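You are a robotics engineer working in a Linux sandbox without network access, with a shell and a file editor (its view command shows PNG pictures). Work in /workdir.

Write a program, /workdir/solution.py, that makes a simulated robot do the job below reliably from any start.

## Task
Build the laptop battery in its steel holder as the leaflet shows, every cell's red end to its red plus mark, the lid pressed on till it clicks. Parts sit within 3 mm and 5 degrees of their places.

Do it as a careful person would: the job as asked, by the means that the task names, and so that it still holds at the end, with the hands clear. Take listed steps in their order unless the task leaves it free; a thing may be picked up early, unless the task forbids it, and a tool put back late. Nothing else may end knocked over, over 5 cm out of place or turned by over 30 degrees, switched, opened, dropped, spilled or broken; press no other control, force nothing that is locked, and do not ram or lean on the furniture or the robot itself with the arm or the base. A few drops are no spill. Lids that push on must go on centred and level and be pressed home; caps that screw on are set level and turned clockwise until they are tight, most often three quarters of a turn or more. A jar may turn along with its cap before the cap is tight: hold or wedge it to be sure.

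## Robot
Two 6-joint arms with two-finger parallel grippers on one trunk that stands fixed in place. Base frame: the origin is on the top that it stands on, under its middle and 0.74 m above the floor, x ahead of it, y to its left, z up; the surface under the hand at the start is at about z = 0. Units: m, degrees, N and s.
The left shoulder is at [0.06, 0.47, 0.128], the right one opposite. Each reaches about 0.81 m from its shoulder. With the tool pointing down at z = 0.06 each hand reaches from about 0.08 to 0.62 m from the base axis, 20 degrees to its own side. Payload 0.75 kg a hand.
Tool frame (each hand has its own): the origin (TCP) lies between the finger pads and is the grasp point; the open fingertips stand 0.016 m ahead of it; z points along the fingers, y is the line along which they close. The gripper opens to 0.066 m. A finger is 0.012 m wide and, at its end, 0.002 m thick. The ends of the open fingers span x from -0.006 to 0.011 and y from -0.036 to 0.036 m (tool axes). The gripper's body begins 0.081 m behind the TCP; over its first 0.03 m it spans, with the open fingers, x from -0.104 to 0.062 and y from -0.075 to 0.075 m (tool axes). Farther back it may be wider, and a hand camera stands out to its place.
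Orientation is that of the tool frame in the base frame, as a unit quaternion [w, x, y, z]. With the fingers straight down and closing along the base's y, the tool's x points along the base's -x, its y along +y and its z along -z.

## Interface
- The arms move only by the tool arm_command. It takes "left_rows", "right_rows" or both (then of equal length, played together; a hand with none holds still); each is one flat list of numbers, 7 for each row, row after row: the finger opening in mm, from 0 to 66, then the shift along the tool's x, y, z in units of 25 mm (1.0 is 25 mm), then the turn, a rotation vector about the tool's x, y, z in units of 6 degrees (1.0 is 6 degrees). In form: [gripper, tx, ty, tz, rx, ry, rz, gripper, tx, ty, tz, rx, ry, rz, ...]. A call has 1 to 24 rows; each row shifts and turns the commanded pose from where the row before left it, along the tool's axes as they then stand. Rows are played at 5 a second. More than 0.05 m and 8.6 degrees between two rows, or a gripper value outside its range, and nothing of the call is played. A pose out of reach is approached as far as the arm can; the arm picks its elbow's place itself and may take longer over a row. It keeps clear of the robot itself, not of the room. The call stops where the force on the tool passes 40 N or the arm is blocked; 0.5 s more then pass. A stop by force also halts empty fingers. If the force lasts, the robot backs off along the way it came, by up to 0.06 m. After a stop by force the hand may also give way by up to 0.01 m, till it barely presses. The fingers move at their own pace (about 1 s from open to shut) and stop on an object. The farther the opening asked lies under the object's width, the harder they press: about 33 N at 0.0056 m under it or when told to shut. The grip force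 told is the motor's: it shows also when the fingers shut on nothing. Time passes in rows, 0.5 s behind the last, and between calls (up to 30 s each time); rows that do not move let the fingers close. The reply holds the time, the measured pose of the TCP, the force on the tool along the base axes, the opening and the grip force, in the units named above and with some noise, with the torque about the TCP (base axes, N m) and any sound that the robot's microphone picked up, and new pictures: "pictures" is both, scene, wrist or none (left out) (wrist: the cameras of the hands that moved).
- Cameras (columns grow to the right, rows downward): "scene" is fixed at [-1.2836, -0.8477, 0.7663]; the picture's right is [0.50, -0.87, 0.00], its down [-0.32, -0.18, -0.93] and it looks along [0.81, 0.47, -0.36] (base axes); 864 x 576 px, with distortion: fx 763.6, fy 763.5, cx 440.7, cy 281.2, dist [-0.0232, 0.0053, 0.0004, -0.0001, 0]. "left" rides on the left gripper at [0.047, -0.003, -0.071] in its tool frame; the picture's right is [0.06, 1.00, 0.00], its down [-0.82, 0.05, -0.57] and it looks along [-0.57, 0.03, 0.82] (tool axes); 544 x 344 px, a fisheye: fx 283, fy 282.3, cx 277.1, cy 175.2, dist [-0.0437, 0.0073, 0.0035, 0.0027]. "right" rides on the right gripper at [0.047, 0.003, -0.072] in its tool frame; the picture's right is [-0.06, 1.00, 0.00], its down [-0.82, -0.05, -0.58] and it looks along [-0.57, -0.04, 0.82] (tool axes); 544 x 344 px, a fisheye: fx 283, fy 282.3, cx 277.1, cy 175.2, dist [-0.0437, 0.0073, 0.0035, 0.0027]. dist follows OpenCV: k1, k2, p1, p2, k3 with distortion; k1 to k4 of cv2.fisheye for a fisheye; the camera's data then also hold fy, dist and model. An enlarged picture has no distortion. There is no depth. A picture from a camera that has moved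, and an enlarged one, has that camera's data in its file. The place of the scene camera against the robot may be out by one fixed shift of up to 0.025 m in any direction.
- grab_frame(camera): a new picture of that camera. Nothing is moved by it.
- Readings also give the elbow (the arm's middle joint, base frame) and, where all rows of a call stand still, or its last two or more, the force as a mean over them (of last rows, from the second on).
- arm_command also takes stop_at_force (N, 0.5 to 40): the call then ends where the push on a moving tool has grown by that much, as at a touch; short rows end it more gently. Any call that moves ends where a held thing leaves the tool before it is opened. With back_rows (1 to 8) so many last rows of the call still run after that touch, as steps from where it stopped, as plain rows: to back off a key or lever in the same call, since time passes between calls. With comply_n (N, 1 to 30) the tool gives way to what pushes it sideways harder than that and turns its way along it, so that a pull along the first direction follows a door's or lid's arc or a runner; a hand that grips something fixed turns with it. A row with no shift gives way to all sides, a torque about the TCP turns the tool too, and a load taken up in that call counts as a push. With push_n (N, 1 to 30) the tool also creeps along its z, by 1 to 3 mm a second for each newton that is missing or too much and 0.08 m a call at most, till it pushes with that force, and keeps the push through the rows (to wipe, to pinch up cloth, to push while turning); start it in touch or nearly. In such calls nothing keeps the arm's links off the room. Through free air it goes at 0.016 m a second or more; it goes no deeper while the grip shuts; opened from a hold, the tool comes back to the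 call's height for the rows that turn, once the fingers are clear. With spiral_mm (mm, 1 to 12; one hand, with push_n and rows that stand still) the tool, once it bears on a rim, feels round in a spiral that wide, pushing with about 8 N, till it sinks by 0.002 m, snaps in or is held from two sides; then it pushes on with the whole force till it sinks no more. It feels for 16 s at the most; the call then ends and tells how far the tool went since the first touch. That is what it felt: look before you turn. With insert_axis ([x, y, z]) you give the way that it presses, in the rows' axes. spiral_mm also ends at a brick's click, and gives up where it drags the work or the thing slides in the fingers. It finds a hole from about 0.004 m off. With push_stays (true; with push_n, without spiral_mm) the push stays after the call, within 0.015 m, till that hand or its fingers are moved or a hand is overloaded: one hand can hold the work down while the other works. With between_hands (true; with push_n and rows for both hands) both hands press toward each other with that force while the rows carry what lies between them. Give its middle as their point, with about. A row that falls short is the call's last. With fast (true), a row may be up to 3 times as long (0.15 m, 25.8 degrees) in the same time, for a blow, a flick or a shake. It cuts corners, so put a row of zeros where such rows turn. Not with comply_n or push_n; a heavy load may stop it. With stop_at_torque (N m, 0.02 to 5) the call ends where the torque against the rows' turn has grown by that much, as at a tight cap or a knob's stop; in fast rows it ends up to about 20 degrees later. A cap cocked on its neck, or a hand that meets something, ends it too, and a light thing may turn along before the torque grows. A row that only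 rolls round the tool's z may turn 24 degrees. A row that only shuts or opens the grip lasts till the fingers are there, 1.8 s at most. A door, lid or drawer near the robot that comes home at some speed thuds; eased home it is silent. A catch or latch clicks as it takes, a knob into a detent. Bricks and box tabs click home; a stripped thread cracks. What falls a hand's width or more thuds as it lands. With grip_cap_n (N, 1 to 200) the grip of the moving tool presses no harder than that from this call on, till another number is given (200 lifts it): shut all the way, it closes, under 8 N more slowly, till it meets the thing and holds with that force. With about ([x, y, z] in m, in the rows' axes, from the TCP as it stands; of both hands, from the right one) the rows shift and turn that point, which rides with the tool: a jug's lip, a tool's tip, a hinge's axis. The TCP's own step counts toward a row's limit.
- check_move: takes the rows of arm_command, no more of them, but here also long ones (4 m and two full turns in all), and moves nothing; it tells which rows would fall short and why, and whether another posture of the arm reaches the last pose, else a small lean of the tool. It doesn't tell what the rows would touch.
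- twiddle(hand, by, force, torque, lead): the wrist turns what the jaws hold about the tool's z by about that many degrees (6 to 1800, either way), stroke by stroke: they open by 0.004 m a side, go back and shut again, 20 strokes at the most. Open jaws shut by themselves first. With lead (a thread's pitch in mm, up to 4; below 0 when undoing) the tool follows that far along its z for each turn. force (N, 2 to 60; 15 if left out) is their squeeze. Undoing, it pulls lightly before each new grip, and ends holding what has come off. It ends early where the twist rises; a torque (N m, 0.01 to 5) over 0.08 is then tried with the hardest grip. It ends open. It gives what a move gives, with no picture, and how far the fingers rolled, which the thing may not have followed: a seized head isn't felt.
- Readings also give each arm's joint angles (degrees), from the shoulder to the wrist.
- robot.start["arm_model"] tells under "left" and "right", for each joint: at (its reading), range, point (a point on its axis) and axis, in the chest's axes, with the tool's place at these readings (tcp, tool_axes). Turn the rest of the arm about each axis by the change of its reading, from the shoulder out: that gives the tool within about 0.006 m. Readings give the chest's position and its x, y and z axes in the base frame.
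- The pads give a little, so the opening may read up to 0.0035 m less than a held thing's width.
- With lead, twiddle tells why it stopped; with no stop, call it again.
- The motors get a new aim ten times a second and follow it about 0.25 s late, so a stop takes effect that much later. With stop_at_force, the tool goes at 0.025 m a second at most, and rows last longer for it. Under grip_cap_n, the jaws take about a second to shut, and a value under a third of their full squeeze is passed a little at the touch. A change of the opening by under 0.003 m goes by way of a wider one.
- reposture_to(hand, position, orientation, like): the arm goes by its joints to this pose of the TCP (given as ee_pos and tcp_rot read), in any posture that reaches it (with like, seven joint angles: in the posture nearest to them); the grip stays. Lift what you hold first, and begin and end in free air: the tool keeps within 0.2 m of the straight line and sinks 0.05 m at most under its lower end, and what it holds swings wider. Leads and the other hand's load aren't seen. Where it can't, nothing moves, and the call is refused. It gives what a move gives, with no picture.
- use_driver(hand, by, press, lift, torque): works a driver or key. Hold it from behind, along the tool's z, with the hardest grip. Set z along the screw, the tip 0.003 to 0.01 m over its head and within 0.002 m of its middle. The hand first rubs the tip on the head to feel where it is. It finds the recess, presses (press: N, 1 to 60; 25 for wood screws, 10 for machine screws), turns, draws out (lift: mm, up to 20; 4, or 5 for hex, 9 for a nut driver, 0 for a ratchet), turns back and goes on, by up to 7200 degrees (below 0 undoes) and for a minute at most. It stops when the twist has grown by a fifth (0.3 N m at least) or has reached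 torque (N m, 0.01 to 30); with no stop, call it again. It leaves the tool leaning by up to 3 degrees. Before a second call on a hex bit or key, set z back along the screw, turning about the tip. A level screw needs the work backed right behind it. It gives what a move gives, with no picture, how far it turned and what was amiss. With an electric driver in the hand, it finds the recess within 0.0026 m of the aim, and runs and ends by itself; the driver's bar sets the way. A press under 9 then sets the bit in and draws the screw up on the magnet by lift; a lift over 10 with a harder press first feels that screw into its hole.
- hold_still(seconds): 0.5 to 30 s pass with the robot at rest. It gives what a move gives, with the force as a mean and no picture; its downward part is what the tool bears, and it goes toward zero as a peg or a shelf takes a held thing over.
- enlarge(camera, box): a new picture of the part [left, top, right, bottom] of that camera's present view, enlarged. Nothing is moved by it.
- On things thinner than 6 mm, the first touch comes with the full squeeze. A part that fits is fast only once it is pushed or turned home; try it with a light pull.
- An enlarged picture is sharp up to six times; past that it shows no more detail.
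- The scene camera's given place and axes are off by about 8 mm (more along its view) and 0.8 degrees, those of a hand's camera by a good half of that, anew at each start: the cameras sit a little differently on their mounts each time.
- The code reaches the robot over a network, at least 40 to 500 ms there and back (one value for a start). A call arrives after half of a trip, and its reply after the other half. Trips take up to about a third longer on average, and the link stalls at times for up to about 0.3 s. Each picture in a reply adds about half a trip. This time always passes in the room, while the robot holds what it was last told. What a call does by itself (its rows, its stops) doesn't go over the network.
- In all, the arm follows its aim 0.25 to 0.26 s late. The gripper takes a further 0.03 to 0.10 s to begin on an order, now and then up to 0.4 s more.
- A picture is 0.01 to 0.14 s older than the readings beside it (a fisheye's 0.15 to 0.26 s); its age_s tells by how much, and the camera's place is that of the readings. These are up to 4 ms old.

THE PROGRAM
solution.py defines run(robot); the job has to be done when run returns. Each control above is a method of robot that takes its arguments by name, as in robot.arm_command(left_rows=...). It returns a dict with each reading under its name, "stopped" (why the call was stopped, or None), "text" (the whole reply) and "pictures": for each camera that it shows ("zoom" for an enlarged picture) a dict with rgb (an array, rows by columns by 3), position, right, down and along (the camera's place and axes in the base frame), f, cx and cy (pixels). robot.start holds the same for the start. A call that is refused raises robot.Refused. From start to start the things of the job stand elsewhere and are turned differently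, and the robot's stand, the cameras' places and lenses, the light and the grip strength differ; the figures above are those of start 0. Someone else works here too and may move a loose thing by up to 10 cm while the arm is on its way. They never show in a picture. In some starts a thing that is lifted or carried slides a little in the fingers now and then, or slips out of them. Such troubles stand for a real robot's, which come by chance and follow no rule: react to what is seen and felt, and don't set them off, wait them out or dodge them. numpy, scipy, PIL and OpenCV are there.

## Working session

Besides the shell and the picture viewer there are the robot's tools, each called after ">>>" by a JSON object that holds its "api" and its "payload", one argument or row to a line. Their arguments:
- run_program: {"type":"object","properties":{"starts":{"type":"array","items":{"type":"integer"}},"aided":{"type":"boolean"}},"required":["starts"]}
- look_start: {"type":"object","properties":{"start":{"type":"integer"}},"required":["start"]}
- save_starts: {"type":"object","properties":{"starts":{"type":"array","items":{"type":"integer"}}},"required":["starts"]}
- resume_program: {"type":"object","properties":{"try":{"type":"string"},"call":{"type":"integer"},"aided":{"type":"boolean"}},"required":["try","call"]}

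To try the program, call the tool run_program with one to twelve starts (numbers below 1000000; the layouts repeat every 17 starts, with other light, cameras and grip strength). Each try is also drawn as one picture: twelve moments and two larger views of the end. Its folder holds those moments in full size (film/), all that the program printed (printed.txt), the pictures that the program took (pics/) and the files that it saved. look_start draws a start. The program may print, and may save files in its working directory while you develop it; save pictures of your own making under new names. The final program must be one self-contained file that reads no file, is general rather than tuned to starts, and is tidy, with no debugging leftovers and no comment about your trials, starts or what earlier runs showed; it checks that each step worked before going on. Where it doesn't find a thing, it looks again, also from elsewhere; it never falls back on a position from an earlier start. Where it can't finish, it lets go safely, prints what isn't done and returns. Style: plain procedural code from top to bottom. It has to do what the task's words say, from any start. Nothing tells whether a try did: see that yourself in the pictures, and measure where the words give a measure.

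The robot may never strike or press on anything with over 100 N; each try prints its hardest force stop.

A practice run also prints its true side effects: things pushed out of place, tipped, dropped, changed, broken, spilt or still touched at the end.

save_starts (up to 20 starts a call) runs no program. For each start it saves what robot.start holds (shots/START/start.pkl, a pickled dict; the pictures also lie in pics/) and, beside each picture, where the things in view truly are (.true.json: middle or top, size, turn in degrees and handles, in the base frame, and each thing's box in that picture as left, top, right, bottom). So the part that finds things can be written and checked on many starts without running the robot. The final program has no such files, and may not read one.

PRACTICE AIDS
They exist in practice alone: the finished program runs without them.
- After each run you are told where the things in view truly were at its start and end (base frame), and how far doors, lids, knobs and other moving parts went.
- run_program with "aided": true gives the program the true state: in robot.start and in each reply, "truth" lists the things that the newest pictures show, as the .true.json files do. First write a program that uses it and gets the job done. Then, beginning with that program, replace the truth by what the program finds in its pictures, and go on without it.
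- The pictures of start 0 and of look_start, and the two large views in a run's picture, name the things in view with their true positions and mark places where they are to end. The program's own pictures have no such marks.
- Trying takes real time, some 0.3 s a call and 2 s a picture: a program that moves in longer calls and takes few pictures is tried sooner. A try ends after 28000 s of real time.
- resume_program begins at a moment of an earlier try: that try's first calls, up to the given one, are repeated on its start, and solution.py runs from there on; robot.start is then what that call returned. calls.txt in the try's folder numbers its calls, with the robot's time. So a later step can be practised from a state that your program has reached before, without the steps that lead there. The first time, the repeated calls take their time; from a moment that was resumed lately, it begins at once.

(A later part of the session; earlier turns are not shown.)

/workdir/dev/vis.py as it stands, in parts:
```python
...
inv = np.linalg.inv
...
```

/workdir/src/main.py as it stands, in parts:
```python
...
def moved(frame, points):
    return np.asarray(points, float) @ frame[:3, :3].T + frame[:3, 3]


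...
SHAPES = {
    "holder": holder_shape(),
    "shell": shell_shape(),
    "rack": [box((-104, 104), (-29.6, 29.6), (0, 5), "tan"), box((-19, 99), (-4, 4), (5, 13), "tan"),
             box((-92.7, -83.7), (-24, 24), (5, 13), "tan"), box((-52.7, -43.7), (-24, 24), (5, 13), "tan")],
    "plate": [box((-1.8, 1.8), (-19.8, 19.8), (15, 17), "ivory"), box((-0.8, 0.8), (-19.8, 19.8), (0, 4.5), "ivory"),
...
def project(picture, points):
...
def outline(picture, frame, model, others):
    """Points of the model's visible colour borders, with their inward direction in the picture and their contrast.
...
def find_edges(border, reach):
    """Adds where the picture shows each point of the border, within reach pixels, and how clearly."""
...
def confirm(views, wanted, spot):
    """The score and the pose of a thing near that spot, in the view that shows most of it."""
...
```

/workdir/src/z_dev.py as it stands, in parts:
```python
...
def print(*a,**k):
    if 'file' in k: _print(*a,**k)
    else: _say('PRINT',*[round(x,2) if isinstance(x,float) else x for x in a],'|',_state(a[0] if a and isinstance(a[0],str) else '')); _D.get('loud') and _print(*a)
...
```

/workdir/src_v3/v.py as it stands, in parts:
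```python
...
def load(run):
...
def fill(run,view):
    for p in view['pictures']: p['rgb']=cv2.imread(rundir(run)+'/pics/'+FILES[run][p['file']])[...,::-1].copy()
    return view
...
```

```bash
cd /workdir/src && cut -c1-200 ../runs/025_start13/dev.txt | grep -v "opening\|measure lid" | sed 's/  */ /g' | tail -n +11
```

```text
43 hover [-0.3 -0.2 32.3] [-1.3 0.8 0.3] li(0,-1,z34,t1) sh(-1,-0,z18,t0) pl(-1,0,z23,t0) pl(-0,0,z23,t0) bo(-0,2,z23,t0)
43 lined [-0.3 -0.2 32.3] [-1.3 0.8 0.3] li(0,-1,z34,t1) sh(-1,-0,z18,t0) pl(-1,0,z23,t0) pl(-0,0,z23,t0) bo(-0,2,z23,t0)
43 PRINT [ 0.08 0.21 6.1 0.47 -0.3 0.03] | 
44 dropped [-0.2 0.2 31.6] [-1.5 0.9 1.4] li(-1,-0,z29,t0) sh(-1,-0,z18,t0) pl(-1,0,z22,t0) pl(-0,0,z22,t0) bo(-0,2,z22,t0)
47 measure holder 2 1.00 [ 0.2 0.1 -0. 0. 0. 0. ] 0.3s
47 PRINT lid seated 1.0 [-1.9 0.4 0.7 -0. 0.1 -0.1] 0.8 | (-1,-0,z29,t0)
68 glide 20 steps h=-0.1 [ 0. 0.3 -0.1 0. -1.1 -0. ] [-0.2 -0.3 1.9]
69 regrip [-0.7 0.2 25.5] [ 0.2 -0.5 3.3] li(-1,-0,z29,t0) sh(-1,-0,z18,t0) pl(-1,0,z22,t0) pl(-0,0,z22,t0) bo(-0,2,z22,t0)
71 up [-2.4 0.6 44.8] [ 2.3 -0. -1.5] li(-2,1,z49,t1) sh(-0,0,z18,t0) pl(0,0,z23,t0) pl(-0,0,z23,t0) bo(-0,2,z22,t0)
90 glide 17 steps h=-2.3 [-0.3 0. -2.3 0. -0.3 -0. ] [0.6 1.9 0.8]
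91 measure holder 1 1.00 [ 0.1 0.2 -0.1 0. -0. -0.1] 0.1s
91 hover [ 0.9 -0. 30.2] [-2.5 -0.5 -0.4] li(1,-1,z34,t0) sh(-0,0,z18,t0) pl(0,0,z23,t0) pl(-0,0,z23,t0) bo(-0,2,z22,t0)
98 lined [ 0.8 -0. 33.1] [ 3.3 0.2 -0.9] li(-0,0,z37,t0) sh(-0,0,z18,t0) pl(0,0,z23,t0) pl(-0,0,z23,t0) bo(-0,2,z22,t1)
98 PRINT [-0.17 0.03 8.39 -0. 0.14 -0.06] | 
99 dropped [ 0.5 -0.1 33.1] [ 2.2 0.2 -0.4] li(-0,0,z29,t0) sh(-0,0,z18,t0) pl(0,0,z22,t0) pl(-0,0,z22,t0) bo(-0,2,z22,t1)
102 measure holder 2 1.00 [ 0.2 0. -0. 0. 0. -0.1] 0.3s
102 PRINT lid seated 1.0 [-1.4 0.1 0.7 -0. 0. -0. ] 0.8 | (-0,0,z29,t0)
123 glide 20 steps h=-0.5 [-0.1 0.1 -0.5 -0.1 -1.2 -0.2] [ 0.5 -0.5 0.4]
137 regrip [-1.8 -0.1 26.8] [3.1 0.8 1.1] li(-0,0,z29,t0) sh(-0,0,z18,t0) pl(0,0,z23,t0) pl(-0,0,z23,t0) bo(-0,2,z22,t1)
139 up [-6.9 -0.3 50.3] [ 2.2 0.6 -0.7] li(-5,-1,z53,t1) sh(-0,0,z18,t0) pl(0,0,z23,t0) pl(-0,0,z23,t0) bo(-0,2,z22,t1)
153 glide 12 steps h=0.5 [ 0.3 -0.3 0.5 -0.1 -1.5 0. ] [ 0.2 2.1 -0.1]
154 measure holder 1 1.00 [ 0.1 0.1 -0. 0. -0. 0. ] 0.1s
154 hover [-1.4 0.4 34. ] [-2.2 -1.4 -0.1] li(-0,0,z37,t1) sh(-0,0,z18,t0) pl(0,0,z23,t0) pl(-0,0,z23,t0) bo(-0,2,z22,t1)
154 lined [-1.4 0.4 34. ] [-2.2 -1.4 -0.1] li(-0,0,z37,t1) sh(-0,0,z18,t0) pl(0,0,z23,t0) pl(-0,0,z23,t0) bo(-0,2,z22,t1)
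154 PRINT [ 0.17 -0.42 8.26 -0.14 -1.39 0.01] | 
155 dropped [-1.4 0.3 33. ] [-1.7 -0.3 0.2] li(-0,0,z29,t0) sh(-0,0,z18,t0) pl(0,0,z22,t0) pl(-0,0,z22,t0) bo(-0,2,z22,t1)
158 measure holder 2 1.00 [ 0.2 0.2 -0.1 0. -0. 0. ] 0.3s
158 PRINT lid seated 1.0 [-1.6 0.3 0.7 -0.1 0. -0.1] 0.7 | (-0,0,z29,t0)
180 glide 20 steps h=1.2 [ 0.1 0.1 1.2 -0.3 -1.2 0.1] [ 0.1 -0.4 6.5]
180 touch [-1.8 0.2 35.9] [0.4 0.2 6.5] li(-0,0,z29,t0) sh(-0,0,z18,t0) pl(0,0,z22,t0) pl(-0,0,z22,t0) bo(-0,2,z22,t1)
181 push [-2.4 0.3 35.7] [-0.2 -0.2 7.1] li(-1,-0,z29,t0) sh(-0,0,z18,t0) pl(0,0,z22,t0) pl(-0,0,z22,t0) bo(-0,2,z22,t1)
182 push [-2.8 0.3 35.7] [-1.5 -0. 9.3] li(-1,-0,z29,t0) sh(-1,-0,z18,t0) pl(-1,0,z22,t0) pl(-1,0,z22,t0) bo(-0,2,z22,t2)
183 push [-2.7 0.2 35.6] [-2.6 -0.4 14.3] li(-1,-0,z29,t0) sh(-1,-0,z18,t0) pl(-1,0,z22,t0) pl(-1,0,z22,t0) bo(-0,2,z22,t2)
184 push [-2.7 0.2 35.6] [-0.9 -0.3 16.9] li(-1,-0,z29,t0) sh(-1,-0,z18,t0) pl(-1,0,z22,t0) pl(-1,0,z22,t0) bo(-0,2,z22,t2)
185 TEXT None heard: snap
185 push [-2.3 0.2 34.7] [-0.6 0.2 20.7] li(-1,-0,z28,t0) sh(-1,-0,z18,t0) pl(-1,0,z22,t0) pl(-1,0,z22,t0) bo(-0,2,z22,t2)
186 push [-2.3 0.3 34.7] [-0.1 -0.3 27.6] li(-1,-0,z28,t0) sh(-1,-0,z18,t0) pl(-1,0,z22,t0) pl(-1,0,z22,t0) bo(-0,2,z22,t2)
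189 up [10.6 0.1 53.3] [ 0.8 -0.3 -0.9] li(1,0,z28,t0) sh(1,0,z18,t0) pl(1,1,z23,t5) pl(1,1,z23,t4) bo(1,2,z22,t3)
191 measure holder 2 1.00 [ 0.2 -0.1 -0.1 0. 0. -0.1] 0.3s
191 PRINT lid seated 1.0 [-1.1 -0. -0.6 -0.1 -0. -0. ] -0.5 | (1,0,z28,t0)
212 glide 20 steps h=-2.4 [-0.9 -0.3 -2.4 -0.4 -0.8 -0.1] [-1.1 -0.3 0.9]
220 slide 7 steps [ 0. -0.1 0.2] [-0.3 2.9 -5.2]
220 pull [-0.2 0.4 24. ] [-2.8 -0.9 -5.2] li(1,0,z28,t0) sh(1,0,z18,t0) pl(1,1,z23,t5) pl(1,1,z23,t4) bo(1,2,z23,t3)
229 slide 9 steps [-0.1 -0.7 3.4] [ 1. 5.2 -6. ]
229 pull [ 0.5 0.4 27.5] [-5.3 -0.2 -6. ] li(1,0,z32,t1) sh(1,0,z22,t1) pl(2,1,z27,t6) pl(2,1,z25,t6) bo(1,2,z26,t4)
```

```bash
cd /workdir/src && cat > t6.py <<'E'
from v import *
run='25:13'; L=load(run); full=SHAPES['lid']
for t,k,r in L:
    if t=='measure' and k['names']==['lid'] and k['n'] in(5,7,43,47,102,158,191):
        view=fill(run,k['view']); out=[]
        T=k['after']['lid']; lens=inv(view['camera']); p=view['pictures'][0]
        b=outline(p,lens@T,[(np.eye(4),full)],view['others']); find_edges(b,5)
        for x in(-109,-49.2,22.5,109):
            m=(np.abs(b['points'][:,0]-x)<.5)&(b['clear']>.3)
            if m.sum()<2: out.append(np.nan); continue
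            d=project(p,moved(lens@T,b['points'][m]+(1,0,0)))-b['pixels'][m]
            out.append(np.median(np.sum((b['edges']-b['pixels'])[m]*b['inward'][m],1)/np.sum(d*b['inward'][m],1)))
        print(k['n'],np.array(out),moved(inv(T),view['camera'][:3,3]))
E
python3 t6.py; python3 v.py 25:13 43 102
```

```text
5 [ 0.01  0.6  -0.06   nan] [ 48.47  -2.97 158.99]
7 [-0.05  0.63 -0.01   nan] [ 49.8   -2.71 127.15]
43 [-0.16  0.54  0.     nan] [ 49.93  -1.28 101.12]
47 [-0.1   0.42 -0.28   nan] [ 88.69  -0.33 139.8 ]
102 [-0.08  0.37 -0.19   nan] [ 92.54  -0.03 135.92]
158 [-0.11  0.39 -0.28   nan] [ 92.96  -0.49 136.66]
191 [-0.11  0.47 -0.16   nan] [ 91.66  -0.43 139.85]
```

View /workdir/pics/m1.png

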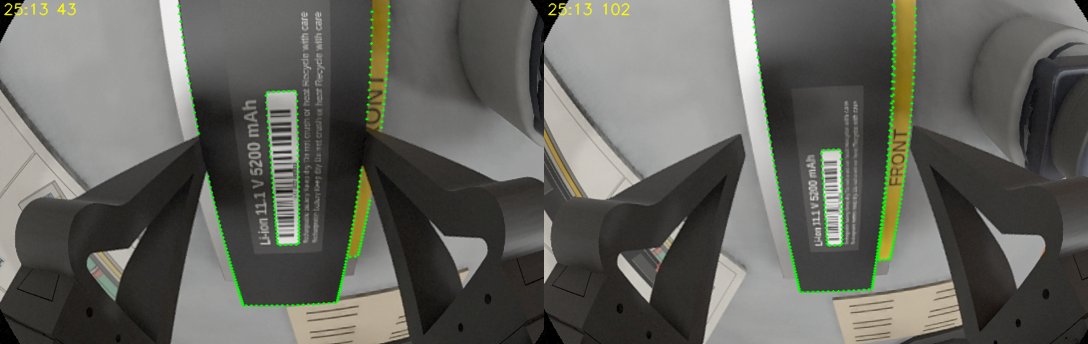

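```bash
cd /workdir/src && cat > t6.py <<'E'
from v import *
full=SHAPES['lid']
for run in sys.argv[1:]:
  L=load(run)
  M=[(k,r) for t,k,r in L if t=='match' and k['args'][1]==('black',)]
  for k,r in M[:2]:
    for view in k['views']:
        fill(run,view); sc,T=confirm([view],'lid',r[0][1]); out=[]
        if sc<.85: continue
        lens=inv(view['camera']); p=view['pictures'][0]
        b=outline(p,lens@T,[(np.eye(4),full)],view['others']); find_edges(b,4)
        for x in(-109,-49.2,22.5,109):
            m=(np.abs(b['points'][:,0]-x)<1.5)&(b['clear']>.3)&(np.abs(np.abs(b['points'][:,1])-4.9)>.5)&(np.abs(b['points'][:,1])<28)
            if m.sum()<2: out.append(np.nan); continue
            d=project(p,moved(lens@T,b['points'][m]+(1,0,0)))-b['pixels'][m]
            out.append(np.median(np.sum((b['edges']-b['pixels'])[m]*b['inward'][m],1)/np.sum(d*b['inward'][m],1)))
        if np.isfinite(out).all(): print(run,round(sc,2),np.array(out),moved(inv(T),view['camera'][:3,3]).round())
E
python3 t6.py 18:13 18:1 14:0 14:2 14:9 13:3 13:5 13:7 13:10 2>&1 | tail -30
```

```text
18:13 0.91 [ 0.28  0.65 -0.36 -0.28] [ 47.  79. 308.]
18:1 0.99 [ 0.59  0.78  0.03 -0.39] [ 24. -59. 303.]
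18:1 1.0 [ 0.95  1.06  0.18 -0.26] [104. -17. 303.]
14:0 0.99 [ 0.41  0.79 -0.1  -0.19] [ 40. -19. 301.]
14:0 0.99 [ 0.14  0.5  -0.41  0.01] [104.  83. 300.]
14:2 0.95 [ 0.19  0.67 -0.29 -0.21] [  6. -29. 299.]
14:2 0.94 [ 0.12  0.43 -0.38 -0.09] [ 71.  72. 296.]
14:9 1.0 [ 0.25  0.89 -0.15 -0.19] [ 40.  41. 300.]
14:9 0.97 [ 0.57  0.66 -0.63 -0.15] [110. -55. 299.]
Traceback (most recent call last):
  File "/workdir/src/t6.py", line 4, in <module>
    L=load(run)
  File "/workdir/src/v.py", line 9, in load
    with open(rundir(run)+'/log.pkl','rb') as f:
         ~~~~^^^^^^^^^^^^^^^^^^^^^^^^^^^^^
FileNotFoundError: [Errno 2] No such file or directory: '/workdir/runs/013_start3/log.pkl'
```

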